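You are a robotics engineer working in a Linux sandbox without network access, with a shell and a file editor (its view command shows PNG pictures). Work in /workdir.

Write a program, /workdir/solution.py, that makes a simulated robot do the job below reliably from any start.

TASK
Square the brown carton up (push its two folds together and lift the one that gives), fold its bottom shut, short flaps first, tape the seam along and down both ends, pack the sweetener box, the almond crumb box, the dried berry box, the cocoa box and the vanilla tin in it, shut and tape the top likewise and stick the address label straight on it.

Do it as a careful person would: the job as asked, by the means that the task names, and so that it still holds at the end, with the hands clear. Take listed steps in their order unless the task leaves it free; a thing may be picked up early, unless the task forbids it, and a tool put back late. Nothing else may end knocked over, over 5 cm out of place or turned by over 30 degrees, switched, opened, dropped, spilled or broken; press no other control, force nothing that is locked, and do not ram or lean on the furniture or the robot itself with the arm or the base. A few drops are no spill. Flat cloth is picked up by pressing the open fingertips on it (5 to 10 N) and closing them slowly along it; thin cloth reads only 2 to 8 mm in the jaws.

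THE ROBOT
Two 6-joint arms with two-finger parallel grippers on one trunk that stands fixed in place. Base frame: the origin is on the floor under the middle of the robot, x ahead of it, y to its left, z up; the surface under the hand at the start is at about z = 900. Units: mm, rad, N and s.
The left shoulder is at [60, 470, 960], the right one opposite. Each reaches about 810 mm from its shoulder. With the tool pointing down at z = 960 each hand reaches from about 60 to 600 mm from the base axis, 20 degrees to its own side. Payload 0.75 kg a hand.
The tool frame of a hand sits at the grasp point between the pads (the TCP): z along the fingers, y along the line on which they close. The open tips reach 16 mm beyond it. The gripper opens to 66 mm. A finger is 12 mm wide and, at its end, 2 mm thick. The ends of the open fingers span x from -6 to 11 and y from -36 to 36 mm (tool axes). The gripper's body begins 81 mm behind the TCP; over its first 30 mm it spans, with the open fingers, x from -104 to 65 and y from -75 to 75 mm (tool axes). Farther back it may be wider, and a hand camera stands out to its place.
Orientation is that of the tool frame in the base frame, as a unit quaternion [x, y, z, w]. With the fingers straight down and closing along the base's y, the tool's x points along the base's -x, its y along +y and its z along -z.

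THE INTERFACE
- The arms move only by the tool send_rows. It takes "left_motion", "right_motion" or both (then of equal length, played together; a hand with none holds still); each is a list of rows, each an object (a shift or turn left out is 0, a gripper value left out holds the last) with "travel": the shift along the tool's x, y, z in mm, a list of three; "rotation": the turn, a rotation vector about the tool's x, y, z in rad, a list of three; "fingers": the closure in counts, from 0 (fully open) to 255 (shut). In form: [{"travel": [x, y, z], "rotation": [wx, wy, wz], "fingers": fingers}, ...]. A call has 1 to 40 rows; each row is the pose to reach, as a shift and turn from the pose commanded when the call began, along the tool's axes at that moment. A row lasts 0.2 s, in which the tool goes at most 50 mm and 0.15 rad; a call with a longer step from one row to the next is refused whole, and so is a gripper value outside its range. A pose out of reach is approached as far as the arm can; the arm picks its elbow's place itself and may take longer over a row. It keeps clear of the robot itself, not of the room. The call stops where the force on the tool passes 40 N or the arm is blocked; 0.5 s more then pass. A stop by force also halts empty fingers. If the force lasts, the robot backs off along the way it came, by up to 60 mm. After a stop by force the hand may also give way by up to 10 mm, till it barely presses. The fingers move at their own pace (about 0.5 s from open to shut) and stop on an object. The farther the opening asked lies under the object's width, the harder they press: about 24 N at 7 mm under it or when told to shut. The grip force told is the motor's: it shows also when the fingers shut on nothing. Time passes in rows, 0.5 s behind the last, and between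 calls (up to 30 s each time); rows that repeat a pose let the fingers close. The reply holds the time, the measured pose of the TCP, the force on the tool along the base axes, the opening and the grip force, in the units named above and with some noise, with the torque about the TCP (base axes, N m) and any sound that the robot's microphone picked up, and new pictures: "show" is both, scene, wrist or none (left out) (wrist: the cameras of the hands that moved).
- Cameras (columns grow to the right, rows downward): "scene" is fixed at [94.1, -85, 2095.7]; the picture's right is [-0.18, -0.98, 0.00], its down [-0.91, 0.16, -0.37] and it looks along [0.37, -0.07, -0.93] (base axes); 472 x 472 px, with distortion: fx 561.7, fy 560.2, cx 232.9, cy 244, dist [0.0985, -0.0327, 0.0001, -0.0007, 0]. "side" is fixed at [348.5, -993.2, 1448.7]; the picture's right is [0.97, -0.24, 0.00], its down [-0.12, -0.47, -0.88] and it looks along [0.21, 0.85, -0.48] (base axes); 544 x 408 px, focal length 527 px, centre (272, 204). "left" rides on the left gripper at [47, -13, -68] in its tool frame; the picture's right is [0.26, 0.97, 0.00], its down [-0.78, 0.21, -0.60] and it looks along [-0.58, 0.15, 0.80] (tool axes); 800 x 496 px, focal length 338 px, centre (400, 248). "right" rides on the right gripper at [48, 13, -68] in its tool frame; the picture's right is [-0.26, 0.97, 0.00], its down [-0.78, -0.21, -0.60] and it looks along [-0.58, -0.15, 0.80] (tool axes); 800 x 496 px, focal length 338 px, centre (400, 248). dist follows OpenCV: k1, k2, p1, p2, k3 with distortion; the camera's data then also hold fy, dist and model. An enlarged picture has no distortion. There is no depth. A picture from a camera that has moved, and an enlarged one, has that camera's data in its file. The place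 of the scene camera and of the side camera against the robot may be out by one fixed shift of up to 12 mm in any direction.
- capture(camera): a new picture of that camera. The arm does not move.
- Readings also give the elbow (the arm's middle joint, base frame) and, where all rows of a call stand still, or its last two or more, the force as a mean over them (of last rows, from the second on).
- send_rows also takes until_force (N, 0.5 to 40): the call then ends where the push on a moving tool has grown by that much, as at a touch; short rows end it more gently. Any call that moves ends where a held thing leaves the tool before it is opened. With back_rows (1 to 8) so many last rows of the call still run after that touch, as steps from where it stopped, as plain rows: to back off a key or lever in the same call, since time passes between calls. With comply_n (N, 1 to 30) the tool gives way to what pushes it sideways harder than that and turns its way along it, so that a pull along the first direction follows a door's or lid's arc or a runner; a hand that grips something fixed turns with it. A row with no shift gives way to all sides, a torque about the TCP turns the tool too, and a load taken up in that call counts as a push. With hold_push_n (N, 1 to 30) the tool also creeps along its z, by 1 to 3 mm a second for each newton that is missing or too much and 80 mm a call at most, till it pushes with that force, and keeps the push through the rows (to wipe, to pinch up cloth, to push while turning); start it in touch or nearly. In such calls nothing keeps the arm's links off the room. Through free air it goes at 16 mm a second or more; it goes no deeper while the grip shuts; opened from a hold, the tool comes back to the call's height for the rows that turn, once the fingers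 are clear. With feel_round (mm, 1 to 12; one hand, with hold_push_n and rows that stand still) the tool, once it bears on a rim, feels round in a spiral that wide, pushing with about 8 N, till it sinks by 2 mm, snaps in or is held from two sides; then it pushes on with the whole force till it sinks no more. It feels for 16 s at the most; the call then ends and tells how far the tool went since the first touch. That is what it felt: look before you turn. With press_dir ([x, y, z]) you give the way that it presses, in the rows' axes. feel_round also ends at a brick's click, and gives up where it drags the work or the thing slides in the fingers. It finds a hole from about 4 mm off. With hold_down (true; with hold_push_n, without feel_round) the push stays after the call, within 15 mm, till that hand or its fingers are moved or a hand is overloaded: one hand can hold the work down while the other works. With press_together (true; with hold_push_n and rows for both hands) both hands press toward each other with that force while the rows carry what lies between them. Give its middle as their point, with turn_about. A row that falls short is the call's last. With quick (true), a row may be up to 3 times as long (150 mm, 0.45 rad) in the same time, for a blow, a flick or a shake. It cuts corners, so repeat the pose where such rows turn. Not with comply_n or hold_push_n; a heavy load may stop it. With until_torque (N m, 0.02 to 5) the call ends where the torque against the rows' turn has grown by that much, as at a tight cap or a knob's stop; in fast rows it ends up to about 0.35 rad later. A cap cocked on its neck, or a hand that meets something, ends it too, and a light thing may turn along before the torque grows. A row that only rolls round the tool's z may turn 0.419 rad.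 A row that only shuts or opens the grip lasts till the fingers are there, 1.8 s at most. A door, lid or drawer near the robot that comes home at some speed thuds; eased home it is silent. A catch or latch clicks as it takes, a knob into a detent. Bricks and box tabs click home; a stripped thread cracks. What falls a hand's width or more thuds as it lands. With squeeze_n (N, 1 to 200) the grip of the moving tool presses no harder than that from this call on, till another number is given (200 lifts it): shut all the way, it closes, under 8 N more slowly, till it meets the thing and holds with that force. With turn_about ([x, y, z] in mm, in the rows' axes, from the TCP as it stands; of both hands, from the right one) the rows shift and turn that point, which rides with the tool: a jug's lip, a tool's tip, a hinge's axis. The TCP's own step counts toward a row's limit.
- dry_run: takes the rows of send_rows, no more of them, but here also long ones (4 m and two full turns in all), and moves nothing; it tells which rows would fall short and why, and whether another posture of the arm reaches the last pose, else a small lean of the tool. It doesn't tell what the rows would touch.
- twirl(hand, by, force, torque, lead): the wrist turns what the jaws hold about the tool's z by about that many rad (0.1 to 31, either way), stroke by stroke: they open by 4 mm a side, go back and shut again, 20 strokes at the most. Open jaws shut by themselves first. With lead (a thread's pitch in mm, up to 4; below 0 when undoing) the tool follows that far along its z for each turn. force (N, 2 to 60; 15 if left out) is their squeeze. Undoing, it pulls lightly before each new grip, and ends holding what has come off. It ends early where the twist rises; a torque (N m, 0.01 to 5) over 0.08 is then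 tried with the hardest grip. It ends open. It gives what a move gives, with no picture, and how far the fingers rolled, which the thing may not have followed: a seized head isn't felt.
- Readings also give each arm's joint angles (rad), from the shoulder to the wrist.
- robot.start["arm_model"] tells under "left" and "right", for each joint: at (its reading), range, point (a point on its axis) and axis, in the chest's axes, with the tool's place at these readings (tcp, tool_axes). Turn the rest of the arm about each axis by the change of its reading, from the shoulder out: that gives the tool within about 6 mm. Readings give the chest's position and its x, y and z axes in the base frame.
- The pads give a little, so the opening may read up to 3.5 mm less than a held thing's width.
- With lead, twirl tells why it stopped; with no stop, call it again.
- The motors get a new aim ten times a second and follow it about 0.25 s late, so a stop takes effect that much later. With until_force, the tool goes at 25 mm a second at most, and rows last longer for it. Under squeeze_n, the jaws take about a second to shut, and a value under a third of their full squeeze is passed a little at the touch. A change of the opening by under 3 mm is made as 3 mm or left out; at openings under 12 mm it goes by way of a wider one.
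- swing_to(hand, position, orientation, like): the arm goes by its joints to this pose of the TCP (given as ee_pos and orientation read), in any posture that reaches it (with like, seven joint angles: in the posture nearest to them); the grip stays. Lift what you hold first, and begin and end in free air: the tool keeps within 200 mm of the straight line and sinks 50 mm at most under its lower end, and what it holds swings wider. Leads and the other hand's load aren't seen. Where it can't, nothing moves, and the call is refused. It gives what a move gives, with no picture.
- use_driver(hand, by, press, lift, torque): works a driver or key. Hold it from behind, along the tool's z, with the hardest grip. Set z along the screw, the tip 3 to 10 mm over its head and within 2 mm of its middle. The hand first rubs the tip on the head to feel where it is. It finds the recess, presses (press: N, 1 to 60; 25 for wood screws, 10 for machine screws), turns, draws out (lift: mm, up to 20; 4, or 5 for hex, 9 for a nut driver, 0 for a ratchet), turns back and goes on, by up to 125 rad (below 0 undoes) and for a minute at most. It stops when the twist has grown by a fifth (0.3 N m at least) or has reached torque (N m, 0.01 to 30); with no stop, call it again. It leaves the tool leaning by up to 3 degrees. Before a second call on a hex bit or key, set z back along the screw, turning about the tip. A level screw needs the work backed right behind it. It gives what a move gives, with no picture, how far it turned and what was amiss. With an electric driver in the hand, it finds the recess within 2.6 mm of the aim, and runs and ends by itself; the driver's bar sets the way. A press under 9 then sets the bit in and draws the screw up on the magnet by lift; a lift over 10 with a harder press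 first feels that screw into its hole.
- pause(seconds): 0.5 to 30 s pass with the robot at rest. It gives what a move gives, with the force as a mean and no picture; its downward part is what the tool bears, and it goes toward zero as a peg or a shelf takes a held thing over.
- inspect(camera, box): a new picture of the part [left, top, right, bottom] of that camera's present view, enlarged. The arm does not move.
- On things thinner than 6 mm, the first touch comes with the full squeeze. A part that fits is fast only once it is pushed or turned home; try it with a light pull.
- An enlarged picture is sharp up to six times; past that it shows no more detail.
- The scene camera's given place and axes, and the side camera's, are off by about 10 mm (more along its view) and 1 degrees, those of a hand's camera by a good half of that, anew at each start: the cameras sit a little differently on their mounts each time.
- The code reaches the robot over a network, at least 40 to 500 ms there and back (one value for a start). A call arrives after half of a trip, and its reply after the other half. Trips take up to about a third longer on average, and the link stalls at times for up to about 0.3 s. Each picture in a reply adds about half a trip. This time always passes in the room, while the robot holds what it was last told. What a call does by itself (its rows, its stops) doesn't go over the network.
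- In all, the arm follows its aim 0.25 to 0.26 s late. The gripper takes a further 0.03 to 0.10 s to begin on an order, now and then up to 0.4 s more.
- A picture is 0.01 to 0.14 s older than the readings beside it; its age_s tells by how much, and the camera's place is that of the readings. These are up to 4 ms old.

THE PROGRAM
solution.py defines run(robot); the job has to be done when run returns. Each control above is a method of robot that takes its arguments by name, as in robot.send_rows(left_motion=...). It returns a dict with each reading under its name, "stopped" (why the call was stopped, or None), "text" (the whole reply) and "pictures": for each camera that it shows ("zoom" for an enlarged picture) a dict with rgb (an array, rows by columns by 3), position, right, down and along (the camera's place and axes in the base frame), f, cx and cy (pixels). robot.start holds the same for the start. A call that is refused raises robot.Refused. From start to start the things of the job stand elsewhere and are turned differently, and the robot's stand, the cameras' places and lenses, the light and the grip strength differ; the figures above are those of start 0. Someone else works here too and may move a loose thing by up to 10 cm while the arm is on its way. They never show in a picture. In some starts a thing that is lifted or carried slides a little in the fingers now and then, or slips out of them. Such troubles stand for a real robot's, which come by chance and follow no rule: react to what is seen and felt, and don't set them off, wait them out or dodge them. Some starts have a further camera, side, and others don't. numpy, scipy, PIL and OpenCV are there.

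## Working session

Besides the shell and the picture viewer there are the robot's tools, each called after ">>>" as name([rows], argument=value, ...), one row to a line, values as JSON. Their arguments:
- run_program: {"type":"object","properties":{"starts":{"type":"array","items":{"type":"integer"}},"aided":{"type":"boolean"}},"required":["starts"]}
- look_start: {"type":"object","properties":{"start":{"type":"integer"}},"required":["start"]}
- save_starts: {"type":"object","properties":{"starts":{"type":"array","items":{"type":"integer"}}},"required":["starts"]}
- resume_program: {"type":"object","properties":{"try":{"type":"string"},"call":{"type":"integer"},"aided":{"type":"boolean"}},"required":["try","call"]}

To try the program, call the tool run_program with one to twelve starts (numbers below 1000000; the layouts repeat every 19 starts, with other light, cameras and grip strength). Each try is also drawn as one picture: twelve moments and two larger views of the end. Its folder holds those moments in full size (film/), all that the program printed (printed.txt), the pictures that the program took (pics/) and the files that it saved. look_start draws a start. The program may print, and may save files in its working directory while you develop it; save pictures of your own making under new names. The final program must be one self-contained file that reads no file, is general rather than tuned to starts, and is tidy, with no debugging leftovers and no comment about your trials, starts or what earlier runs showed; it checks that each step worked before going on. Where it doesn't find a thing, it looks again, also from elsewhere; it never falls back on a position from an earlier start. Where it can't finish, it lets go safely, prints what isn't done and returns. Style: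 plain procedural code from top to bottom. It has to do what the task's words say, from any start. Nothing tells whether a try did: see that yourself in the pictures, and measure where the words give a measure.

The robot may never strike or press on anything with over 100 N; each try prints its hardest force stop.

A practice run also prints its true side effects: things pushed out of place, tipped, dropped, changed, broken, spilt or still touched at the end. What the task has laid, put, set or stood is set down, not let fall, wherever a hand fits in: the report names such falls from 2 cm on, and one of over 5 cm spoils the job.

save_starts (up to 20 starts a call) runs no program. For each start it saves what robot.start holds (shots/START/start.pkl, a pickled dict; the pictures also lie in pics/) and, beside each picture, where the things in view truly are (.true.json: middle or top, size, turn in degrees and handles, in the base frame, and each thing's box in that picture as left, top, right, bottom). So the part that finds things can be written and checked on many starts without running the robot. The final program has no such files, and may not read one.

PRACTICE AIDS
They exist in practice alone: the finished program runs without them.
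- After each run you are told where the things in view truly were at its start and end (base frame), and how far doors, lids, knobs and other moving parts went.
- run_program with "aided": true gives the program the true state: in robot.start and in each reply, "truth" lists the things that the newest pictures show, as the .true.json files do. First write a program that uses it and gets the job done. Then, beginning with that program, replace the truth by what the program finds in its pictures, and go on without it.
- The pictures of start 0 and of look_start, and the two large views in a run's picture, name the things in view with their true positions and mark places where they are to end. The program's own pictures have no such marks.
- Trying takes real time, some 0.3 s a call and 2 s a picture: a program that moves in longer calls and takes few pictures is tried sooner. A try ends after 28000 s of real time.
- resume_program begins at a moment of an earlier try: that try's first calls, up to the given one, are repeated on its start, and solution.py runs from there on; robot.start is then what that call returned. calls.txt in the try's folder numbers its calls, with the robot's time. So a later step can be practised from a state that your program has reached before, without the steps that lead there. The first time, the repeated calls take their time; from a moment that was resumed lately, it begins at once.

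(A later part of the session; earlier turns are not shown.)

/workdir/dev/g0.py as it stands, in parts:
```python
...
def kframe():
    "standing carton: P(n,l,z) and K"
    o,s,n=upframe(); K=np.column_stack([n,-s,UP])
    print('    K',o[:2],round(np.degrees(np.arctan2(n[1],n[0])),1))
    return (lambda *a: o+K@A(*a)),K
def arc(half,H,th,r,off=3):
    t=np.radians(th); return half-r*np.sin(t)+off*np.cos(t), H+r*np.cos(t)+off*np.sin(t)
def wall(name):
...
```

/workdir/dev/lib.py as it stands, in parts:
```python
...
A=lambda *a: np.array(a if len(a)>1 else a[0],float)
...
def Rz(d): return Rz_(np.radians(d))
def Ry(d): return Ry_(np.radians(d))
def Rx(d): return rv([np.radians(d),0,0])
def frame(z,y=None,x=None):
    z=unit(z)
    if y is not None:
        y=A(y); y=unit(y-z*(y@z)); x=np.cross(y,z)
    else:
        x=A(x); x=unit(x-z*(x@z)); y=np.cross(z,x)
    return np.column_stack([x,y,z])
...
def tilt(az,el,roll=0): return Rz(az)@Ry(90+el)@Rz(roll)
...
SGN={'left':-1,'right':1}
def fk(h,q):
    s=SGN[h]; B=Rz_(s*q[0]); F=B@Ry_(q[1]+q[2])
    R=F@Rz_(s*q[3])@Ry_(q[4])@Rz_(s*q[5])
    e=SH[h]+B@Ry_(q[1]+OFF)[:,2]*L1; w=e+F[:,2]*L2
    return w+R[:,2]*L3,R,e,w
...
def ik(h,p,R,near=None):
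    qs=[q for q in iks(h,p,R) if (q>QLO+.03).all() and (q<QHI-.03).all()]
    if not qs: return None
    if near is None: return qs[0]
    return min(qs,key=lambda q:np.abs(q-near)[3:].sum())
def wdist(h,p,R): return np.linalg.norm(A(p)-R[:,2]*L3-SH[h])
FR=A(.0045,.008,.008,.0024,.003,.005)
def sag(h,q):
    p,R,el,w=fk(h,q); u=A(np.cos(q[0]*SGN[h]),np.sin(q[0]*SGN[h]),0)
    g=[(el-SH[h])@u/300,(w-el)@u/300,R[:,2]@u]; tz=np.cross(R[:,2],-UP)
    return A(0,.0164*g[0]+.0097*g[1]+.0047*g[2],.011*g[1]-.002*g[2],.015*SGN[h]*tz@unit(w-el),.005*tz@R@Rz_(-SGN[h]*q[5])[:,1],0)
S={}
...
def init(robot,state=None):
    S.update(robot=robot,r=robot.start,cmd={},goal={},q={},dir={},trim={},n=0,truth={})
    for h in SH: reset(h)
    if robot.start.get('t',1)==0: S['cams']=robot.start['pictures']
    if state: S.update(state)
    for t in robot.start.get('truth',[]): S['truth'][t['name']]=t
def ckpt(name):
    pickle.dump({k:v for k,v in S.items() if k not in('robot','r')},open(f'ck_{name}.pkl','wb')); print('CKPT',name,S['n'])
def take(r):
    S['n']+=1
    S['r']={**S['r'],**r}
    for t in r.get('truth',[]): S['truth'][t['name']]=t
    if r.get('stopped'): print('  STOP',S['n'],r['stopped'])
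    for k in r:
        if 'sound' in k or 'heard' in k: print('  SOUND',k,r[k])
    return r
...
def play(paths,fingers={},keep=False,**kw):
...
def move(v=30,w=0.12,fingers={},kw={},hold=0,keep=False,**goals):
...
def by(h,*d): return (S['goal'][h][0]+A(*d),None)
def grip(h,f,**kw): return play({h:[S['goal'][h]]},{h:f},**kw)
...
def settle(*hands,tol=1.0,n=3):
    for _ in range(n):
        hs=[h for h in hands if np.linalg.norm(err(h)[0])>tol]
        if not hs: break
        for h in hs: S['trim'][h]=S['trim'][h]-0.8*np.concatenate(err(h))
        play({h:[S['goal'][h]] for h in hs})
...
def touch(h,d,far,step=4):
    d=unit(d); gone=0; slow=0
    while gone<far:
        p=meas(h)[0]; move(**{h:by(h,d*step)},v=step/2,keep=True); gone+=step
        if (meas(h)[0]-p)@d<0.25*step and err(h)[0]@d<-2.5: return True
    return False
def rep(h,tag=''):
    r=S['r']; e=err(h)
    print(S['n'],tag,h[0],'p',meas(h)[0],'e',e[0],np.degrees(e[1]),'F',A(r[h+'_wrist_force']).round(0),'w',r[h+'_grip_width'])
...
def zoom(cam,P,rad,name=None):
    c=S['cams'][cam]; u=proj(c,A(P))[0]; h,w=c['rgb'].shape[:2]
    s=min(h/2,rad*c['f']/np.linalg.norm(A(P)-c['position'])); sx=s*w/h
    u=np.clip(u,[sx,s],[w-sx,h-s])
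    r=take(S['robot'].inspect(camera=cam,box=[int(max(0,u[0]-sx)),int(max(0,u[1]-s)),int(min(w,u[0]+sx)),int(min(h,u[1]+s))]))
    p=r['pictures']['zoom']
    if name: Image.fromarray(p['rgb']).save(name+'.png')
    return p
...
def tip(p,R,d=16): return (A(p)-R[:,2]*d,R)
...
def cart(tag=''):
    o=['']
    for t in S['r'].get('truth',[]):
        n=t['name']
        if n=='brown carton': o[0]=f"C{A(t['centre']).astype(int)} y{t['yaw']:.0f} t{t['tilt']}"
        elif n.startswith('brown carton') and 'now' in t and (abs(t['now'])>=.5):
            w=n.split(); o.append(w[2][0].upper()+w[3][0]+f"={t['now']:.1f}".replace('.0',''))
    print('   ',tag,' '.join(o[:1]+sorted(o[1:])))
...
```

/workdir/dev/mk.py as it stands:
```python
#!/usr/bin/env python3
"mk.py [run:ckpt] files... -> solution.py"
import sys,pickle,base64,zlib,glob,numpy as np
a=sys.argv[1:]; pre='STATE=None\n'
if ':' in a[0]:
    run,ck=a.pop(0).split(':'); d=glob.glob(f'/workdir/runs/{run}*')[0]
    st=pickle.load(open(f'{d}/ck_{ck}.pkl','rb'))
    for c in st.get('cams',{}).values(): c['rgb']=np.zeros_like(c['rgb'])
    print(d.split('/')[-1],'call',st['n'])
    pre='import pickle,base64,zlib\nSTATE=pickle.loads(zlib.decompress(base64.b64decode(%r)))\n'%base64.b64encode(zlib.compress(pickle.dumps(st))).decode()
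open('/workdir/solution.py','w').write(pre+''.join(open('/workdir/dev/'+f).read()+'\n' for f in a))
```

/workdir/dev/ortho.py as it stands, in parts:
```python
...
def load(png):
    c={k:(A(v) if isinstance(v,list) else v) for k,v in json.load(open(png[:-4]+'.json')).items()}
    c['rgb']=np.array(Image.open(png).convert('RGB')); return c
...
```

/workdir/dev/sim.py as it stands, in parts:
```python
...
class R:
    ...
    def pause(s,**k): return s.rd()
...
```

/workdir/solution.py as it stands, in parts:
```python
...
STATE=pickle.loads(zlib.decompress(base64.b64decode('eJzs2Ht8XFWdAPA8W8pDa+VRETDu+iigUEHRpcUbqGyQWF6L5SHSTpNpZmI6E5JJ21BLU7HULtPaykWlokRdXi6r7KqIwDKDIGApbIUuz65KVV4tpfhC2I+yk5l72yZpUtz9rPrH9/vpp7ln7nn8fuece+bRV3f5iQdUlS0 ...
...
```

View /workdir/pics/m.png

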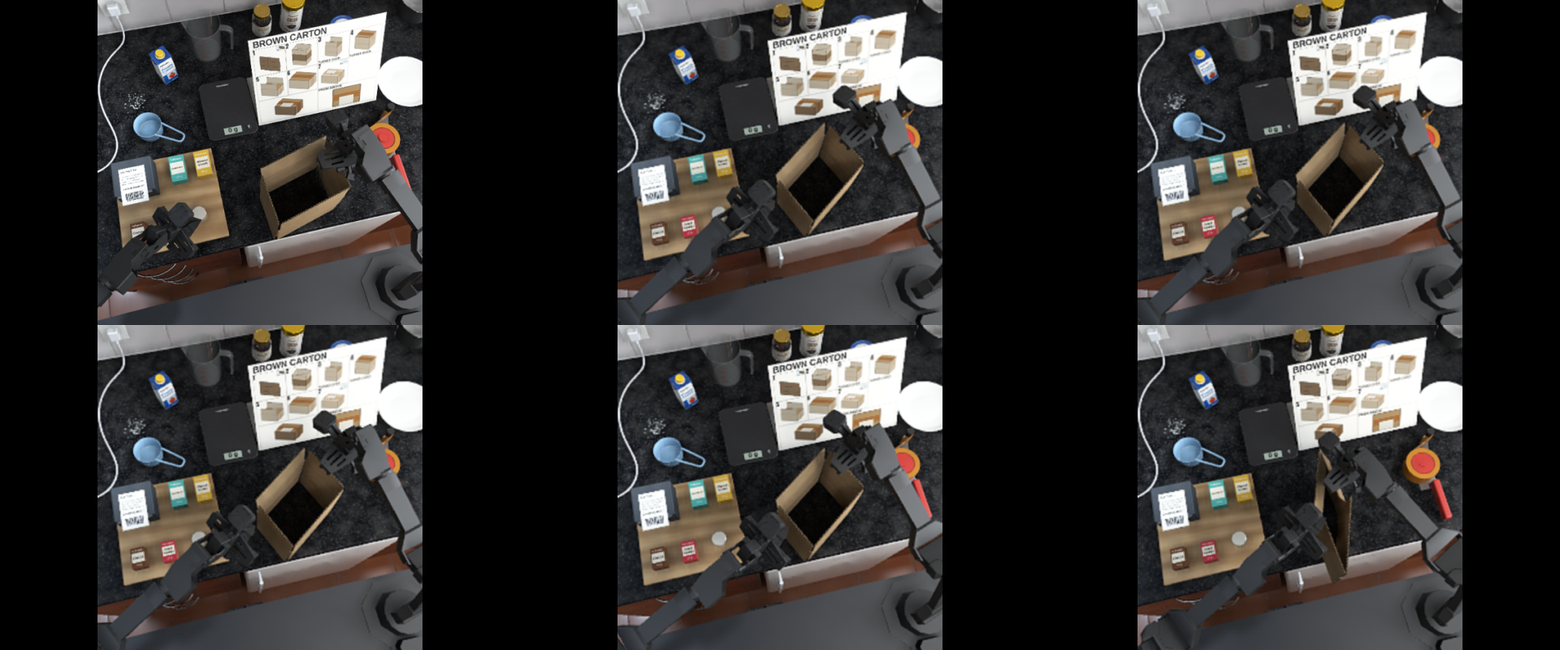

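```bash
cd /workdir; tail -14 runs/033_start16/calls.txt | cut -c1-200; cd dev; cat > /tmp/t.py <<'E'
exec(open('lib.py').read()); exec(open('g0.py').read())
st=pickle.load(open('../runs/032_start16/ck_c0.pkl','rb')); S.update(st)
print(S['trim'],S['goal']['left'][0],S['q']['left'].round(3))
np.set_printoptions(precision=3)
H=1066; WL,KL=wall('left'); RL=KL@tilt(-90,37,0)
def L(th,r=48,off=5): l,z=arc(0,H,th,r,off); return tip(WL(10,l,z),RL)
for t in (0,15,30,45,60):
    p,R=L(t); q=ik('left',p,R); print(t,p,wdist('left',p,R),q,fk('left',q-sag('left',q))[0]-p, fk('left',q-sag('left',q)+FR*A(1,1,-1,0,1,0))[0]-p)
E
python3 /tmp/t.py; python3 -c "
import pickle
s=pickle.load(open('/workdir/shots/16/start.pkl','rb'))
for j in s['arm_model']['left']['joints'] if 'joints' in s['arm_model']['left'] else [s['arm_model']['left']]: print(j)"
```

```text
85 181.8 s send_rows
86 183.0 s send_rows
87 184.2 s send_rows
88 185.5 s send_rows
89 186.8 s send_rows
90 187.9 s send_rows
91 189.2 s send_rows
92 191.6 s send_rows
93 194.1 s send_rows
94 196.3 s send_rows
95 197.9 s send_rows
96 199.5 s send_rows
97 201.0 s send_rows
98 201.4 s inspect
{'left': array([ 1.6, -0.4, -4.6,  0. , -0. ,  0. ]), 'right': array([ 0.9,  0.1,  1.1,  0. , -0. ,  0. ])} [ 367.9  -94.7 1125.3] [ 1.1  0.6  0.7  0.   1.1 -0.1]
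0 [ 345.533 -115.467 1123.629] 567.7835196336599 [ 1.116  0.496  0.911  0.003  0.809 -0.004] [-1.372  2.801 20.488] [-3.315  0.115 18.469]
15 [ 351.029 -126.798 1123.288] 578.5554378498471 [ 1.116  0.562  0.801  0.003  0.853 -0.004] [-1.484  3.031 21.214] [-3.523  0.413 19.074]
30 [ 356.3   -137.663 1119.698] 587.3905815773652 [ 1.116  0.631  0.694  0.003  0.892 -0.003] [-1.551  3.167 21.927] [-3.688  0.63  19.668]
45 [ 360.985 -147.323 1113.106] 593.7844815518519 [ 1.117  0.696  0.599  0.003  0.922 -0.003] [-1.562  3.191 22.578] [-3.794  0.739 20.212]
60 [ 364.766 -155.118 1103.959] 597.3848529073605 [ 1.117  0.748  0.534  0.003  0.934 -0.003] [-1.509  3.083 23.124] [-3.819  0.703 20.679]
{'at': [-0.7374, -0.27489, 0.0, 1.66365, -0.00157, 1.77221, -0.73705], 'range': [[-3.05433, 3.05433], [-1.81514, 1.22173], [0.0, 0.0], [0.03491, 3.10669], [-3.05433, 3.05433], [-1.8326, 2.19911], [-3.05433, 3.05433]], 'point': [[60.0, 470.0, -48.1], [60.0, 470.0, 0.0], [60.0, 470.0, 0.0], [42.2, 453.8, 304.9], [187.8, 586.0, 341.1], [260.6, 652.2, 359.2], [258.9, 650.9, 254.5]], 'axis': [[0.0, 0.0, -1.0], [-0.6724, 0.7402, 0.0], [0.0, 0.0, 0.0], [-0.6724, 0.7402, 0.0], [-0.728, -0.6613, -0.181], [-0.6726, 0.74, 0.0015], [0.0154, 0.012, 0.9998]], 'slides': [False, False, False, False, False, False, False], 'tcp': [257.6, 649.8, 159.5], 'tool_axes': [[-0.9999, -0.0013, 0.0146], [-0.0014, 0.9999, -0.012], [-0.0146, -0.012, -0.9998]]}
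```

```bash
cd /workdir/dev
cat > hm.py <<'E'
"hand model as boxes; clearance to sampled points"
def handsdf(h,p,R,pts,w=0):
    q=(pts-p)@R; out={}
    def bx(c,hs): d=np.abs(q-c)-hs; return (np.linalg.norm(np.maximum(d,0),axis=1)+np.minimum(d.max(1),0)).min()
    out['rail']=bx(A(0,0,-93),A(22,75,15)); out['cam']=min(bx(A(55,15*SGN[h],-76),A(14,14,14)),bx(A(40,10*SGN[h],-95),A(25,20,14)))
    out['d405']=bx(A(-80,0,-119),A(25,22,21)); out['wrist']=bx(A(0,0,-170),A(35,35,62))
    d=np.clip(16-q[:,2],0,68); e=np.column_stack([(np.abs(q[:,0])-6-d*.34)*.94,(np.abs(q[:,1])-w/2-2-d*.36)*.94,q[:,2]-16,-78-q[:,2]])
    out['finger']=(np.linalg.norm(np.maximum(e,0),axis=1)+np.minimum(e.max(1),0)).min()
    return {k:round(v) for k,v in out.items()}
def panel(o,a,b,n=30):
    u,v=np.meshgrid(np.linspace(0,1,n),np.linspace(0,1,15)); return A(o)+np.outer(u.ravel(),a)+np.outer(v.ravel(),b)
def flap(side,th,H=0):
    t=np.radians(th)
    if side in 'nf': s=1 if side=='f' else -1; return panel((s*72.5,-102,H+4),(0,204,0),(-s*72*np.sin(t),0,72*np.cos(t)),60)
    s=1 if side=='l' else -1; return panel((-69,s*105,H),(138,0,0),(0,-s*72*np.sin(t),72*np.cos(t)),40)
E
cat > /tmp/t.py <<'E'
exec(open('lib.py').read()); exec(open('g0.py').read()); exec(open('hm.py').read())
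L=np.vstack([flap('n',0),flap('f',0)])
for roll in (0,90):
 for off,el,lean,r in [(26,80,0,46),(20,80,10,40),(15,85,0,40),(20,75,15,40),(0,90,20,35),(15,75,0,40)]:
  R=Rx(lean)@tilt(0,el,roll); l,z=arc(105,0,135,r,2)
  print(roll,off,el,lean,r,handsdf('right',*tip(A(off,-l,z),R),L))
E
python3 /tmp/t.py
```

```text
0 26 80 0 46 {'rail': 41, 'cam': 12, 'd405': 17, 'wrist': 40, 'finger': 28}
0 20 80 10 40 {'rail': 47, 'cam': 6, 'd405': 19, 'wrist': 38, 'finger': 34}
0 15 85 0 40 {'rail': 44, 'cam': 10, 'd405': 17, 'wrist': 41, 'finger': 33}
0 20 75 15 40 {'rail': 40, 'cam': -2, 'd405': 25, 'wrist': 27, 'finger': 38}
0 0 90 20 35 {'rail': 50, 'cam': 3, 'd405': 13, 'wrist': 44, 'finger': 41}
0 15 75 0 40 {'rail': 36, 'cam': -6, 'd405': 30, 'wrist': 23, 'finger': 33}
90 26 80 0 46 {'rail': -3, 'cam': 31, 'd405': 51, 'wrist': 40, 'finger': 31}
90 20 80 10 40 {'rail': -2, 'cam': 37, 'd405': 69, 'wrist': 38, 'finger': 37}
90 15 85 0 40 {'rail': -3, 'cam': 35, 'd405': 55, 'wrist': 41, 'finger': 35}
90 20 75 15 40 {'rail': -10, 'cam': 45, 'd405': 68, 'wrist': 27, 'finger': 40}
90 0 90 20 35 {'rail': -3, 'cam': 42, 'd405': 84, 'wrist': 44, 'finger': 43}
90 15 75 0 40 {'rail': -13, 'cam': 48, 'd405': 46, 'wrist': 23, 'finger': 35}
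```

```bash
cd /workdir/dev; cat > e13.py <<'E'
def shortflap(name,H,last=140):
    W,K=wall(name); sg=1 if name=='left' else -1
    def at(out,z,lam): return tip(W(20*sg,out,H+z),K@Rx(lam)@Rz(0 if sg>0 else 180)@tilt(0,83,0))
    def on(t,r=42): return at(*arc(0,0,t,r,2),0)
    move(right=[at(30,100,20),at(24,72,20)],v=25,fingers={'right':255}); settle('right')
    for seg in ([at(4,45,20)],[at(-14,36,15),at(-28,30,5)],[on(60),on(75),on(90)],[on(105),on(120)],[on(last)]):
        move(right=seg,v=6); rep('right'); cart()
    move(right=[on(115),on(90),at(-50,60,0),at(-50,100,0)],v=15); cart('free'); kframe()
def run(robot):
    init(robot,STATE)
    move(right=by('right',0,0,140),v=20)
    R=Rz(8)@frame([0,0,-1],[-1,0,0])
    move(right=[(A(370,-240,1215),Ry(-30)@R),(A(410,-230,1175),Ry(-8)@R)],v=20,w=.08)
    move(right=(A(440,-225,1137),Ry(-3)@R),v=15,w=.08); cart()
    touch('right',-UP,50); rep('right'); cart()
    move(right=by('right',0,0,4)); grip('right',190); cart('open'); 
    move(right=(A(432,-228,1165),Ry(-10)@R),v=15); cart('out'); P,K=kframe()
    move(right=(P(0,-100,1190),K@tilt(0,83,0)),left=(A(300,200,1150),None),v=30)
    ckpt('stand')
    shortflap('right',1066)
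    ckpt('r')
    shortflap('left',1066)
    ckpt('l')
    zoom('side',P(0,0,1080),200,'s1')
E
./mk.py 019:over lib.py g0.py e13.py
```

```text
019_start16 call 62
```

>>> resume_program(try="019_start16", call=62, aided=true)

```text
start 16: the program ran to its end; ended at 200 s after 32 calls; force stops 0; side effects: none; picture: runs/034_start16/film.png
truly, at the start (base frame, mm): brown carton middle [475.0, -195.0, 902.0], turned -90.0 degrees; sweetener box middle [560.0, 120.0, 932.0], turned -90.0 degrees; brown carton inside top [432.0, -195.0, 976.0], turned -90.0 degrees; almond crumb box middle [560.0, 40.0, 932.0], turned -90.0 degrees; dried berry box middle [385.0, 175.0, 931.0], turned -90.0 degrees; cocoa box middle [385.0, 265.0, 931.0], turned -90.0 degrees; vanilla tin middle [400.0, 80.0, 934.0], turned -90.0 degrees; address label middle [521.0, 250.0, 989.0], turned -90.0 degrees; brown carton left bottom flap middle [393.0, -162.0, 908.0], turned to 0.0 degrees (shut 90.0, open 0.0); brown carton front bottom flap middle [389.0, -195.0, 902.0], turned to 0.0 degrees (shut 90.0, open 0.0); brown carton left wall middle [475.0, -162.0, 908.0], turned to 2.0 degrees (shut 90.0, open 0.0); brown carton back bottom flap middle [389.0, -340.0, 911.0], turned to 0.0 degrees (shut 90.0, open 0.0); brown carton left top flap middle [556.0, -162.0, 908.0], turned to 0.0 degrees (shut 90.0, open 0.0); brown carton right bottom flap middle [393.0, -373.0, 904.0], turned to -0.0 degrees (shut 90.0, open 0.0); brown carton front top flap middle [560.0, -195.0, 902.0], turned to 0.0 degrees (shut 90.0, open 0.0); brown carton back wall middle [475.0, -340.0, 911.0], turned to 178.0 degrees (shut 90.0, open 0.0)
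truly, at the end (base frame, mm): brown carton middle [309.0, -335.0, 1021.0], turned -71.0 degrees; sweetener box middle [560.0, 120.0, 932.0], turned -90.0 degrees; brown carton inside top [379.0, -311.0, 1064.0], turned -71.0 degrees; almond crumb box middle [560.0, 40.0, 932.0], turned -90.0 degrees; dried berry box middle [385.0, 175.0, 931.0], turned -90.0 degrees; cocoa box middle [385.0, 265.0, 931.0], turned -90.0 degrees; vanilla tin middle [400.0, 80.0, 934.0], turned -90.0 degrees; address label middle [521.0, 250.0, 989.0], turned -90.0 degrees; brown carton left bottom flap middle [348.0, -223.0, 1102.0], turned to 12.1 degrees (shut 90.0, open 0.0); brown carton back bottom flap middle [456.0, -296.0, 1106.0], turned to -4.9 degrees (shut 90.0, open 0.0); brown carton front bottom flap middle [309.0, -335.0, 1107.0], turned to 0.2 degrees (shut 90.0, open 0.0); brown carton left wall middle [346.0, -215.0, 1021.0], turned to 85.7 degrees (shut 90.0, open 0.0); brown carton back wall middle [453.0, -297.0, 1021.0], turned to 94.3 degrees (shut 90.0, open 0.0); brown carton right bottom flap middle [414.0, -412.0, 1102.0], turned to 8.4 degrees (shut 90.0, open 0.0); brown carton left top flap middle [346.0, -214.0, 940.0], turned to -1.2 degrees (shut 90.0, open 0.0); brown carton right wall middle [416.0, -417.0, 1021.0], turned to 85.7 degrees (shut 90.0, open 0.0)
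truly, parts that move: brown carton left bottom flap turns from 90 (shut) to 0 (open) degrees: 0 at the start, 0 to 17.8 on the way, 12.1 at the end; brown carton front bottom flap turns from 90 (shut) to 0 (open) degrees: 0 at the start, 0 to 1.3 on the way, 0.2 at the end; brown carton left wall turns from 90 (shut) to 0 (open) degrees: 2 at the start, 2 to 87 on the way, 85.7 at the end; brown carton back bottom flap turns from 90 (shut) to 0 (open) degrees: 0 at the start, -13.2 to 1.7 on the way, -4.9 at the end; brown carton left top flap turns from 90 (shut) to 0 (open) degrees: 0 at the start, -1.2 to 0 on the way, -1.2 at the end; brown carton right bottom flap turns from 90 (shut) to 0 (open) degrees: -0 at the start, -1 to 13.1 on the way, 8.4 at the end; brown carton front top flap turns from 90 (shut) to 0 (open) degrees: 0 at the start, 0 to 3.1 on the way, 0.9 at the end; brown carton back wall turns from 90 (shut) to 0 (open) degrees: 178 at the start, 93 to 178 on the way, 94.3 at the end
     C[ 314 -319 1025] y-77 t84 Bb=-4.5 Bt=-1.2 Bw=93.7 Fb=1.3 Lb=1.3 Lw=86.3 Rb=-1
70  r p [ 439.2 -227.5 1125.2] e [-0.8 -2.5  8.2] [ 0.6 -1.2 -0.3] F [ 9.  6. 12.] w 2.5
     C[ 309 -322 1025] y-78 t90 Bb=1.7 Bt=-1.2 Bw=93 Fb=1.3 Lb=1.3 Lw=87 Rb=-1
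    open C[ 309 -323 1021] y-78 t90 Bb=-4.9 Bt=-1.2 Bw=93 Fb=1.3 Lb=1.3 Lw=87 Rb=-1
    out C[ 304 -324 1021] y-76 t90 Bb=-4.9 Bw=93.2 Fb=1.3 Lb=1.3 Lw=86.8 Rb=-1 Rw=86.8
    K [ 377. -310.] 10.9
CKPT stand 74
78  r p [ 419.6 -414.1 1141.4] e [ 0.6 -6.8 15.5] [ 0.  -2.5 -0.3] F [ 6.  0. 14.] w 0.0
     C[ 303 -324 1021] y-76 t90 Bb=-4.9 Bt=-1.3 Bw=93.1 Fb=1.3 Lb=1.3 Rb=4.3 Rt=1.1 Rw=86.9
79  r p [ 412.1 -383.4 1118.2] e [-1.6 -3.6  6.4] [ 0.1 -0.9 -0.3] F [4. 2. 5.] w 0.0
     C[ 296 -292 1021] y-75 t90 Bb=-4.9 Bt=-0.7 Bw=93.1 Fb=1.3 Lb=1.3 Rb=10.8 Rt=1.1 Rw=86.9
80  r p [ 411.4 -370.6 1086.7] e [ 0.  -3.2  2.8] [-0.2 -0.3 -0.4] F [7. 1. 5.] w 0.0
     C[ 292 -276 1021] y-73 t90 Bb=-4.9 Bt=-0.7 Bw=93.3 Fb=1.3 Ft=1.3 Rb=9.9 Rt=1.1 Rw=86.7
81  r p [ 412.6 -371.8 1067.2] e [0.4 0.2 4.6] [ 0.2 -0.8 -0. ] F [8. 3. 8.] w 0.0
     C[ 291 -273 1021] y-73 t90 Bb=-4.9 Bt=-0.7 Bw=93.3 Fb=1.3 Ft=1.4 Rb=9.5 Rt=1.1 Rw=86.7
82  r p [ 414.5 -380.  1067. ] e [ 0.6  0.7 16. ] [ 0.9 -2.7 -0.2] F [ 6.  2. 17.] w 0.0
     C[ 291 -280 1027] y-73 t90 Bb=-4.9 Bt=-1.5 Bw=93.4 Fb=1.3 Ft=3.1 Rb=13.1 Rt=1.1 Rw=86.6
    free C[ 290 -273 1021] y-73 t90 Bb=-4.9 Bw=93.5 Fb=1.3 Lb=1.3 Lw=86.5 Rb=8.4 Rt=1.1 Rw=86.5
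    K [ 362.5 -256. ] 13.2
CKPT r 83
88  r p [ 347.6 -150.5 1141.6] e [-2.7  2.2 15.7] [ 1.9 -1.6 -0.4] F [ 6.  6. 13.] w 0.0
     C[ 289 -272 1022] y-73 t90 Bb=-4.9 Bt=-1.1 Bw=93.9 Fb=1.3 Lb=11.7 Lt=-1.2 Lw=86.1 Rb=8.4
89  r p [ 356.  -181.3 1114.6] e [-0.7 -1.4  2.8] [ 0.1 -0.  -0.4] F [-6. -7. -6.] w 0.0
     C[ 303 -313 1021] y-72 t90 Bb=-4.9 Bw=94.2 Lb=15.3 Lt=-1.2 Lw=85.8 Rb=8.4
90  r p [ 358.  -191.  1084.9] e [-1.6  1.2  1. ] [ 0. -0.  0.] F [7. 8. 5.] w 0.0
     C[ 309 -330 1021] y-71 t90 Bb=-4.9 Bw=94.2 Lb=14.9 Lt=-1.2 Lw=85.8
91  r p [ 359.4 -189.5 1066.5] e [ 0.9 -1.8  3.9] [ 0.  -0.3 -0.3] F [ 2. -0.  3.] w 0.0
     C[ 310 -334 1021] y-71 t90 Bb=-4.9 Bw=94.2 Lb=13.6 Lt=-1.2 Lw=85.7
92  r p [ 357.  -180.  1064.8] e [ 0.5 -0.9 13.8] [ 0.9 -1.3 -0.4] F [-1. -2. 14.] w 0.0
     C[ 307 -328 1027] y-71 t90 Bb=-4.9 Bt=-0.7 Bw=94.3 Ft=0.9 Lb=17.8 Lt=-1.2 Lw=85.7
    free C[ 309 -335 1021] y-71 t90 Bb=-4.9 Bw=94.3 Lb=12.1 Lt=-1.2 Lw=85.7 Rb=8.4 Rw=85.7
    K [ 381. -316.] 14.8
CKPT l 93
```

```bash
cd /workdir/dev; cat > e13.py <<'E'
def shortflap(name,H,last=140):
    W,K=wall(name); sg=1 if name=='left' else -1; B=Rz(0 if sg>0 else 180)
    def pin(t,r): return tip(W(10*sg,-r*np.sin(np.radians(t)),H+r*np.cos(np.radians(t))),K@Rx(t)@B@tilt(0,90,0))
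    move(right=[pin(0,110),pin(0,85)],v=30,fingers={'right':90}); settle('right'); move(right=pin(0,54),v=10); grip('right',255); rep('right'); cart('pinch')
    move(right=[pin(0,50)]+[pin(t,50) for t in (10,20,30,40,50)],v=5,w=.06,keep=True); rep('right'); cart('bent')
    move(right=[pin(t,53) for t in (40,30,23)],v=5,w=.08,keep=True); grip('right',150); move(right=pin(23,95),v=15); cart('free'); kframe()
    W,K=wall(name)
    def at(out,z): return tip(W(20*sg,out,H+z),K@B@tilt(0,83,0))
    def on(t,r=42,off=2): return at(*arc(0,0,t,r,off))
    move(right=[at(0,95),at(0,70)],v=15,fingers={'right':255}); settle('right')
    for seg in ([on(22,62,4),on(35,54)],[on(50,48),on(70,44),on(90)],[on(105),on(120)],[on(last)]):
        move(right=seg,v=6); rep('right'); cart()
    move(right=[on(115),on(90),at(-50,60),at(-50,100)],v=15); cart('free'); kframe()
def run(robot):
    init(robot,STATE)
    shortflap('right',1066)
    ckpt('r')
    shortflap('left',1066)
    ckpt('l'); P,K=kframe()
    zoom('side',P(0,0,1080),200,'s1')
E
./mk.py 034:stand lib.py g0.py e13.py
```

```text
034_start16 call 74
```

>>> resume_program(try="034_start16", call=74, aided=true)

```text
start 16: the program crashed; ended at 195 s after 17 calls; force stops 0; side effects: none; picture: runs/035_start16/film.png
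truly, at the start (base frame, mm): brown carton middle [475.0, -195.0, 902.0], turned -90.0 degrees; sweetener box middle [560.0, 120.0, 932.0], turned -90.0 degrees; brown carton inside top [432.0, -195.0, 976.0], turned -90.0 degrees; almond crumb box middle [560.0, 40.0, 932.0], turned -90.0 degrees; dried berry box middle [385.0, 175.0, 931.0], turned -90.0 degrees; cocoa box middle [385.0, 265.0, 931.0], turned -90.0 degrees; vanilla tin middle [400.0, 80.0, 934.0], turned -90.0 degrees; address label middle [521.0, 250.0, 989.0], turned -90.0 degrees; brown carton left bottom flap middle [393.0, -162.0, 908.0], turned to 0.0 degrees (shut 90.0, open 0.0); brown carton front bottom flap middle [389.0, -195.0, 902.0], turned to 0.0 degrees (shut 90.0, open 0.0); brown carton left wall middle [475.0, -162.0, 908.0], turned to 2.0 degrees (shut 90.0, open 0.0); brown carton back bottom flap middle [389.0, -340.0, 911.0], turned to 0.0 degrees (shut 90.0, open 0.0); brown carton left top flap middle [556.0, -162.0, 908.0], turned to 0.0 degrees (shut 90.0, open 0.0); brown carton right bottom flap middle [393.0, -373.0, 904.0], turned to -0.0 degrees (shut 90.0, open 0.0); brown carton front top flap middle [560.0, -195.0, 902.0], turned to 0.0 degrees (shut 90.0, open 0.0); brown carton back wall middle [475.0, -340.0, 911.0], turned to 178.0 degrees (shut 90.0, open 0.0)
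truly, at the end (base frame, mm): brown carton middle [288.0, -284.0, 1021.0], turned -68.0 degrees; sweetener box middle [560.0, 120.0, 932.0], turned -90.0 degrees; brown carton inside top [357.0, -256.0, 1064.0], turned -68.0 degrees; almond crumb box middle [560.0, 40.0, 932.0], turned -90.0 degrees; dried berry box middle [385.0, 175.0, 931.0], turned -90.0 degrees; cocoa box middle [385.0, 265.0, 931.0], turned -90.0 degrees; vanilla tin middle [400.0, 80.0, 934.0], turned -90.0 degrees; address label middle [521.0, 250.0, 989.0], turned -90.0 degrees; brown carton right bottom flap middle [394.0, -346.0, 1100.0], turned to 22.8 degrees (shut 90.0, open 0.0); brown carton back bottom flap middle [432.0, -237.0, 1106.0], turned to -4.8 degrees (shut 90.0, open 0.0); brown carton front bottom flap middle [289.0, -284.0, 1107.0], turned to 1.3 degrees (shut 90.0, open 0.0); brown carton right wall middle [399.0, -360.0, 1021.0], turned to 86.0 degrees (shut 90.0, open 0.0); brown carton back wall middle [430.0, -238.0, 1021.0], turned to 94.0 degrees (shut 90.0, open 0.0); brown carton left bottom flap middle [319.0, -162.0, 1103.0], turned to 1.3 degrees (shut 90.0, open 0.0); brown carton right top flap middle [398.0, -359.0, 940.0], turned to 1.0 degrees (shut 90.0, open 0.0); brown carton left wall middle [319.0, -162.0, 1021.0], turned to 86.0 degrees (shut 90.0, open 0.0)
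truly, parts that move: brown carton left bottom flap turns from 90 (shut) to 0 (open) degrees: 0 at the start, 0 to 1.4 on the way, 1.3 at the end; brown carton front bottom flap turns from 90 (shut) to 0 (open) degrees: 0 at the start, 0 to 1.3 on the way, 1.3 at the end; brown carton left wall turns from 90 (shut) to 0 (open) degrees: 2 at the start, 2 to 86.2 on the way, 86 at the end; brown carton back bottom flap turns from 90 (shut) to 0 (open) degrees: 0 at the start, -13.2 to 1.7 on the way, -4.8 at the end; brown carton left top flap turns from 90 (shut) to 0 (open) degrees: 0 at the start, 0 to 0 on the way, 0 at the end; brown carton right bottom flap turns from 90 (shut) to 0 (open) degrees: -0 at the start, -1 to 49.3 on the way, 22.8 at the end; brown carton front top flap turns from 90 (shut) to 0 (open) degrees: 0 at the start, -1 to 0.3 on the way, -1 at the end; brown carton back wall turns from 90 (shut) to 0 (open) degrees: 178 at the start, 93.6 to 178 on the way, 94 at the end
    bent C[ 301 -323 1026] y-72 t90 Bb=-4.8 Bw=93.9 Fb=1.3 Lb=1.3 Lw=86.1 Rb=49.3 Rt=1.1 Rw=86.1
    free C[ 301 -324 1021] y-70 t90 Bb=-4.8 Bw=93.8 Fb=1.3 Lb=1.3 Lw=86.2 Rb=22.5 Rt=1 Rw=86.2
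    K [ 372.5 -303.5] 16.0
87  r p [ 417.5 -370.7 1127.1] e [ 0.8 -1.4 -0.2] [-0.3 -0.1 -0.2] F [9. 0. 6.] w 0.0
     C[ 298 -316 1021] y-69 t90 Bb=-4.8 Bt=0.9 Bw=93.8 Fb=1.3 Lb=1.3 Rb=26.1 Rt=1 Rw=86.2
88  r p [ 414.7 -360.5 1085.2] e [ 1.5 -3.3  1.3] [-0.3 -0.5 -0.3] F [7. 1. 5.] w 0.0
     C[ 289 -290 1021] y-67 t90 Bb=-4.8 Bt=1 Bw=93.6 Fb=1.3 Rb=23.1 Rt=1 Rw=86.4
89  r p [ 415.3 -360.4 1082.4] e [ 0.8  1.2 19.8] [ 0.8 -3.1  0. ] F [ 4.  2. 22.] w 0.0
     C[ 290 -289 1021] y-67 t90 Bb=-4.8 Bt=2 Bw=93.7 Fb=1.3 Ft=-0.6 Rb=24.4 Rt=1 Rw=86.3
90  r p [ 417.4 -369.5 1062.3] e [ 0.4  0.6 11.3] [ 0.4 -1.7 -0.3] F [ 4.  3. 15.] w 0.0
     C[ 290 -288 1021] y-68 t90 Bb=-4.8 Bt=1 Bw=93.7 Fb=1.3 Ft=-1 Rb=24.1 Rt=1 Rw=86.3
    free C[ 288 -284 1021] y-68 t90 Bb=-4.8 Bw=94 Fb=1.3 Lb=1.3 Lw=86 Rb=22.8 Rt=1 Rw=86
    K [ 359. -261.] 17.9
CKPT r 91
Traceback (most recent call last):
  File "solution.py", line 293, in run
    shortflap('left',1066)
    ~~~~~~~~~^^^^^^^^^^^^^
  File "solution.py", line 279, in shortflap
    move(right=[pin(0,110),pin(0,85)],v=30,fingers={'right':90}); settle('right'); move(right=pin(0,54),v=10); grip('right',255); rep('right'); cart('pinch')
    ~~~~^^^^^^^^^^^^^^^^^^^^^^^^^^^^^^^^^^^^^^^^^^^^^^^^^^^^^^^^
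  File "solution.py", line 135, in move
    return play(paths,fingers,keep,**kw)
  File "solution.py", line 97, in play
    for h,path in paths.items(): cm[h],st[h]=commands(h,(list(path)+[path[-1]]*n)[:n],keep)
                                             ~~~~~~~~^^^^^^^^^^^^^^^^^^^^^^^^^^^^^^^^^^^^^^
  File "solution.py", line 91, in commands
    if qn is None or np.abs(qn-q).max()>0.9: raise ValueError(f'{h} cannot reach {p} z={R[:,2]*100} d={wdist(h,p,R):.0f} q={q} -> {iks(h,p,R)}')
                                             ^^^^^^^^^^^^^^^^^^^^^^^^^^^^^^^^^^^^^^^^^^^^^^^^^^^^^^^^^^^^^^^^^^^^^^^^^^^^^^^^^^^^^^^^^^^^^^^^^^^
ValueError: right cannot reach [ 329.2 -160.6 1192. ] z=[   0.    0. -100.] d=596 q=[ 0.8  0.3  0.7 -0.   2.1  0.5] -> [array([ 0.9,  0.4,  0.6, -0. ,  2.2,  0.5]), array([ 0.9,  0.4,  0.6,  3.1, -2.2, -2.6])]
```

```bash
cd /workdir/dev; cat > g1.py <<'E'
def fold(name,H,last,along=10,beta=8,t1=50,more=None):
    W,K=wall(name); sg=1 if K[0,0]-K[1,0]*0.3>0 else -1
    if name in('near','far'): sg=1 if K[1,0]>0 else -1
    B=Rz(0 if sg>0 else 180)@tilt(0,90-beta,0)
    def at(t,r,lam,w=0,a=along):
        R=K@Rx(lam)@B; o,z=arc(0,0,t,r,0)
        return tip(W(a*sg,o,H+z)-(K@Rx(lam))[:,1]*w/2,R)
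    move(right=[at(0,98,0),at(0,84,0)],v=30,fingers={'right':90}); settle('right'); move(right=at(0,54,0),v=10); grip('right',255); rep('right'); cart('pinch')
    move(right=[at(t,50,t) for t in np.linspace(0,t1,6)],v=5,w=.06,keep=True); cart('bent')
    ws=[8,14,20,26,32,38,44,44]
    play({'right':[at(t1+3+k,50,t1,w) for k,w in enumerate(ws)]},{'right':[255-w*255/66 for w in [3]+ws[:-1]]},keep=True); rep('right'); cart('open')
    a2=20 if name in('left','right') else along
    move(right=[at(t1+12,49,t1*.66,44),at(t1+16,48,t1*.33,44),at(t1+20,47,0,44,a2)],v=10,w=.1); rep('right'); cart('upright')
    for ts in ([80,90],[105,120],[last]):
        if ts[-1]<=last: move(right=[at(t,45,0,44,a2) for t in ts],v=6); rep('right'); cart(ts[-1])
    if more: move(right=at(more,45,0,44,a2),v=6); rep('right'); cart(more)
    move(right=[at(t,50,0,44,a2) for t in (115,90,65,40) if t<last]+[at(25,95,0,44,a2)],v=15); cart('free'); kframe()
E
cat > e13.py <<'E'
def run(robot):
    init(robot,STATE)
    fold('right',1066,135,more=155)
    ckpt('r')
    fold('left',1066,140)
    ckpt('l'); P,K=kframe()
    zoom('side',P(0,0,1080),200,'s1')
E
./mk.py 034:stand lib.py g0.py g1.py e13.py
```

```text
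034_start16 call 74
```

>>> resume_program(try="034_start16", call=74, aided=true)

```text
start 16: the program ran to its end; ended at 215 s after 26 calls; force stops 0; side effects: none; picture: runs/036_start16/film.png
truly, at the start (base frame, mm): brown carton middle [475.0, -195.0, 902.0], turned -90.0 degrees; sweetener box middle [560.0, 120.0, 932.0], turned -90.0 degrees; brown carton inside top [432.0, -195.0, 976.0], turned -90.0 degrees; almond crumb box middle [560.0, 40.0, 932.0], turned -90.0 degrees; dried berry box middle [385.0, 175.0, 931.0], turned -90.0 degrees; cocoa box middle [385.0, 265.0, 931.0], turned -90.0 degrees; vanilla tin middle [400.0, 80.0, 934.0], turned -90.0 degrees; address label middle [521.0, 250.0, 989.0], turned -90.0 degrees; brown carton left bottom flap middle [393.0, -162.0, 908.0], turned to 0.0 degrees (shut 90.0, open 0.0); brown carton front bottom flap middle [389.0, -195.0, 902.0], turned to 0.0 degrees (shut 90.0, open 0.0); brown carton left wall middle [475.0, -162.0, 908.0], turned to 2.0 degrees (shut 90.0, open 0.0); brown carton back bottom flap middle [389.0, -340.0, 911.0], turned to 0.0 degrees (shut 90.0, open 0.0); brown carton left top flap middle [556.0, -162.0, 908.0], turned to 0.0 degrees (shut 90.0, open 0.0); brown carton right bottom flap middle [393.0, -373.0, 904.0], turned to -0.0 degrees (shut 90.0, open 0.0); brown carton front top flap middle [560.0, -195.0, 902.0], turned to 0.0 degrees (shut 90.0, open 0.0); brown carton back wall middle [475.0, -340.0, 911.0], turned to 178.0 degrees (shut 90.0, open 0.0)
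truly, at the end (base frame, mm): brown carton middle [324.0, -334.0, 1021.0], turned -72.0 degrees; sweetener box middle [560.0, 120.0, 932.0], turned -90.0 degrees; brown carton inside top [395.0, -311.0, 1064.0], turned -72.0 degrees; almond crumb box middle [560.0, 40.0, 932.0], turned -90.0 degrees; dried berry box middle [385.0, 175.0, 931.0], turned -90.0 degrees; cocoa box middle [385.0, 265.0, 931.0], turned -90.0 degrees; vanilla tin middle [400.0, 80.0, 934.0], turned -90.0 degrees; address label middle [521.0, 250.0, 989.0], turned -90.0 degrees; brown carton left bottom flap middle [372.0, -245.0, 1077.0], turned to 72.7 degrees (shut 90.0, open 0.0); brown carton back bottom flap middle [471.0, -289.0, 1106.0], turned to -7.5 degrees (shut 90.0, open 0.0); brown carton front bottom flap middle [324.0, -335.0, 1107.0], turned to -0.8 degrees (shut 90.0, open 0.0); brown carton right bottom flap middle [418.0, -379.0, 1073.0], turned to 78.0 degrees (shut 90.0, open 0.0); brown carton left wall middle [362.0, -211.0, 1021.0], turned to 88.8 degrees (shut 90.0, open 0.0); brown carton back wall middle [466.0, -290.0, 1021.0], turned to 91.2 degrees (shut 90.0, open 0.0); brown carton right wall middle [429.0, -414.0, 1021.0], turned to 88.8 degrees (shut 90.0, open 0.0); brown carton left top flap middle [361.0, -210.0, 940.0], turned to -1.1 degrees (shut 90.0, open 0.0)
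truly, parts that move: brown carton left bottom flap turns from 90 (shut) to 0 (open) degrees: 0 at the start, 0 to 137.7 on the way, 72.7 at the end; brown carton front bottom flap turns from 90 (shut) to 0 (open) degrees: 0 at the start, -0.8 to 1.3 on the way, -0.8 at the end; brown carton left wall turns from 90 (shut) to 0 (open) degrees: 2 at the start, 2 to 89.1 on the way, 88.8 at the end; brown carton back bottom flap turns from 90 (shut) to 0 (open) degrees: 0 at the start, -7.7 to 0 on the way, -7.5 at the end; brown carton left top flap turns from 90 (shut) to 0 (open) degrees: 0 at the start, -1.1 to 0 on the way, -1.1 at the end; brown carton right bottom flap turns from 90 (shut) to 0 (open) degrees: -0 at the start, -1 to 144.9 on the way, 78 at the end; brown carton front top flap turns from 90 (shut) to 0 (open) degrees: 0 at the start, 0 to 0.6 on the way, 0.1 at the end; brown carton back wall turns from 90 (shut) to 0 (open) degrees: 178 at the start, 90.9 to 178 on the way, 91.2 at the end
t=1.6 Bw=94.7 Fb=1.3 Lb=1.2 Rb=48.4 Rt=1.1 Rw=85.3
83  r p [ 407.3 -337.3 1105.3] e [-1.6 -2.4  7.4] [-0.2 -1.1 -0.4] F [-4. -1.  2.] w 44.4
    upright C[ 304 -308 1021] y-72 t90 Bb=-5.6 Bw=96.3 Fb=1.3 Lb=1.2 Lw=83.7 Rb=57.1 Rt=1.1 Rw=83.7
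84  r p [ 407.4 -333.6 1090.1] e [-1.3  0.5  8.3] [ 0.6 -1.2  0.1] F [ 5.  3. 10.] w 44.0
    90 C[ 311 -306 1022] y-75 t90 Bb=-7.7 Bw=93.2 Fb=1.3 Lb=1.2 Lw=86.8 Rb=82 Rt=1.1 Rw=86.8
85  r p [ 408.2 -336.7 1066.3] e [-1.5  3.3  7. ] [ 0.4 -0.8  0.5] F [3. 5. 9.] w 44.0
    120 C[ 312 -306 1021] y-75 t90 Bb=-7.7 Bt=3.9 Bw=92.6 Fb=1.3 Lb=1.2 Rb=121.5 Rt=1.1 Rw=87.4
86  r p [ 410.6 -345.  1056.4] e [-0.3  2.1  6.4] [ 0.3 -0.8  0.5] F [5. 4. 6.] w 44.0
    135 C[ 314 -313 1022] y-76 t90 Bb=-7.6 Bt=1.5 Bw=92.8 Fb=1.3 Rb=134.1 Rt=1.1 Rw=87.2
87  r p [ 412.3 -356.9 1045.4] e [-0.8  2.8  4.3] [ 0.1 -0.6  0.5] F [6. 4. 5.] w 44.1
    155 C[ 316 -324 1030] y-76 t90 Bb=-7.6 Bt=1.3 Bw=92.8 Fb=1.3 Lw=87.2 Rb=144.9 Rt=1.1 Rw=87.2
    free C[ 315 -328 1021] y-76 t90 Bb=-7.6 Bt=0.9 Bw=92.7 Fb=1.3 Lb=1.2 Lw=87.3 Rb=78.5 Rt=1 Rw=87.3
    K [ 388.  -313.5] 11.2
CKPT r 88
92  r p [ 370.2 -210.3 1134.2] e [-1.  -0.4 -1.6] [-0.1  0.2 -0.1] F [7. 7. 4.] w 2.4
    pinch C[ 324 -338 1021] y-73 t90 Bb=-7.6 Bt=0.9 Bw=91.4 Fb=1.3 Ft=0.6 Lt=-1.1 Lw=88.6 Rb=78.4
    bent C[ 322 -335 1021] y-73 t89 Bb=-7.6 Bt=0.9 Bw=92 Fb=1.2 Lb=47.9 Lt=-1.1 Lw=88 Rb=78.3 Rw=88
94  r p [ 383.  -274.5 1091.9] e [-1.7  3.6  7.6] [ 1.2  0.1 -0.1] F [ 2.  2. 11.] w 44.2
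    open C[ 324 -345 1021] y-72 t90 Bb=-7.6 Bt=1 Bw=93 Lb=42.5 Lt=-1.1 Lw=87 Rb=78.3 Rw=87
95  r p [ 390.9 -270.9 1104. ] e [-3.   1.9  6.1] [ 1.  -0.3  0.3] F [-8. -4.  2.] w 44.0
    upright C[ 329 -348 1021] y-72 t90 Bb=-7.5 Bt=4 Bw=91.3 Fb=-0.8 Lb=56.5 Lt=-1.1 Lw=88.7 Rb=78.2 Rw=88.7
96  r p [ 392.8 -275.5 1087.1] e [-1.3 -1.9  5.3] [-0.  -0.8 -0.1] F [7. 2. 9.] w 43.5
    90 C[ 329 -349 1022] y-72 t90 Bb=-7.5 Bt=3.9 Bw=90.9 Fb=-0.8 Lb=85.8 Lt=-1.1 Lw=89.1 Rb=78.2 Rw=89.1
97  r p [ 392.  -272.  1065.6] e [-0.9 -4.3  6.3] [ 0.2 -0.6 -0.4] F [ 1. -2.  8.] w 43.7
    120 C[ 329 -349 1021] y-72 t90 Bb=-7.5 Bt=3.9 Bw=90.9 Fb=-0.8 Lb=121.9 Lt=-1.1 Lw=89.1 Rb=78.2
98  r p [ 390.7 -262.8 1050.4] e [-0.2 -4.9  3. ] [ 0.1 -0.6 -0.8] F [ 2. -2.  7.] w 43.5
    140 C[ 327 -338 1026] y-72 t90 Bb=-7.5 Bt=1.8 Bw=91 Fb=-0.8 Lb=137.7 Lt=-1.1 Lw=89 Rb=78.1
    free C[ 324 -334 1021] y-72 t90 Bb=-7.5 Bt=1.3 Bw=91.2 Fb=-0.8 Lb=72.7 Lt=-1.1 Lw=88.8 Rb=78 Rw=88.8
    K [ 395. -312.] 17.2
CKPT l 99
    K [ 395. -312.] 17.2
```

```bash
cd /workdir/runs; for r in 016 017 018 019; do echo "== $r"; grep -o '^ *[a-z0-9 ]*C\[.*' ${r}_start16/printed.txt | sed 's/C\[[^]]*\] y-*[0-9]* t[0-9]*//; s/[A-Z][bt]=[-0-9.]*//g' | tr -s ' ' | tr '\n' ';'; echo; done; cat 019_start16/calls.txt | tail -12 | tr '\n' ';'
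```

```text
== 016
 pinch Bw=178 Lw=2 Rw=2; moved Bw=178 Lw=2 Rw=2; Bw=178 Lw=2 Rw=2; Bw=176.4 Lw=3.6 Rw=3.6; Bw=168.4 Lw=11.6 Rw=11.6; Bw=159.2 Lw=20.8 Rw=20.8; Bw=141.9 Lw=38.1 Rw=38.1; Bw=126.4 Lw=53.6; Bw=108.6 Lw=71.4; Bw=92.3 Lw=87.7; Bw=84.9 Lw=95.1; open Bw=140.5 Lw=39.5; out Bw=140.5 Lw=39.5; Bw=140.5 Lw=39.5;
== 017
 Bw=84.7 Lw=95.3; Bw=93.7 Lw=86.3; Bw=107.7 Lw=72.3; open Bw=111.4 Lw=68.6; out Bw=118 Lw=62; Bw=118 Lw=62;
== 018
 Bw=94.2 Lw=85.8 Rw=85.8; hang Bw=122.2 Lw=57.8 Rw=57.8; hang Bw=122.7 Lw=57.3 Rw=57.3; hang 10s Bw=123.6 Lw=56.4 Rw=56.4; level Bw=124.1 Lw=55.9 Rw=55.9; rolled Bw=128.5 Lw=51.5 Rw=51.5; Bw=128.8 Lw=51.2 Rw=51.2; Bw=128.9 Lw=51.1 Rw=51.1; Bw=128.9 Lw=51.1 Rw=51.1; Bw=128.9 Lw=51.1 Rw=51.1; Bw=128.9 Lw=51.1 Rw=51.1; Bw=126 Lw=54 Rw=54; Bw=113.8 Lw=66.2 Rw=66.2; Bw=97.2 Lw=82.8; Bw=85.4 Lw=94.6; hang Bw=127.7 Lw=52.3 Rw=52.3; hang 10s Bw=127.7 Lw=52.3 Rw=52.3;
== 019
 Bw=129.9 Lw=50.1 Rw=50.1; 130 Bw=51.1 Lw=128.9; hang Bw=98.4 Lw=81.6; 155 Bw=45 Lw=135; hang Bw=95.8 Lw=84.2; 178 Bw=45 Lw=135.1; hang Bw=94.3 Lw=85.7 ;
51 83.1 s send_rows;52 94.1 s pause;53 96.5 s send_rows;54 100.0 s send_rows;55 105.9 s send_rows;56 106.5 s inspect;57 111.0 s send_rows;58 117.9 s send_rows;59 123.4 s send_rows;60 131.4 s send_rows;61 131.8 s inspect;62 138.5 s send_rows;
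```

View /workdir/runs/036_start16/s1.png

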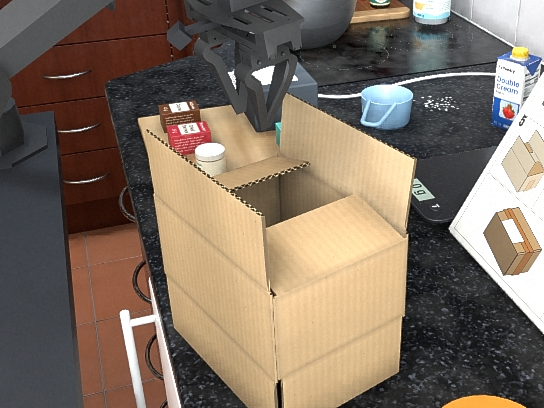

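```bash
cd /workdir/dev; cat > e14.py <<'E'
def run(robot):
    init(robot,STATE)
    W,K=wall('left'); R=K@tilt(0,82,0)
    def on(t,r=45): o,z=arc(0,0,t,r,2); return tip(W(20,o,1066+z),R)
    move(right=[on(60,80),on(60)],fingers={'right':255},v=15)
    move(right=[on(90),on(115),on(135)],v=6); cart('135'); take(robot.pause(seconds=15)); cart('15s')
    move(right=[on(115),on(90),on(60),on(50,110)],v=15); cart('free')
    fold('far',1070,92,along=0,beta=20)
    ckpt('far')
    fold('near',1070,92,along=-50,beta=-35)
    ckpt('near'); P,K=kframe()
    zoom('side',P(0,0,1080),200,'s1')
E
python3 - <<'E'
s=open('/workdir/dev/g1.py').read()
s=s.replace("if name in('near','far'): sg=1 if K[1,0]>0 else -1","if name in('near','far'): sg=1 if K[1,0]>0 else -1; beta=abs(beta)")
open('/workdir/dev/g1.py','w').write(s)
E
./mk.py 036:l lib.py g0.py g1.py e14.py
```

```text
036_start16 call 99
```

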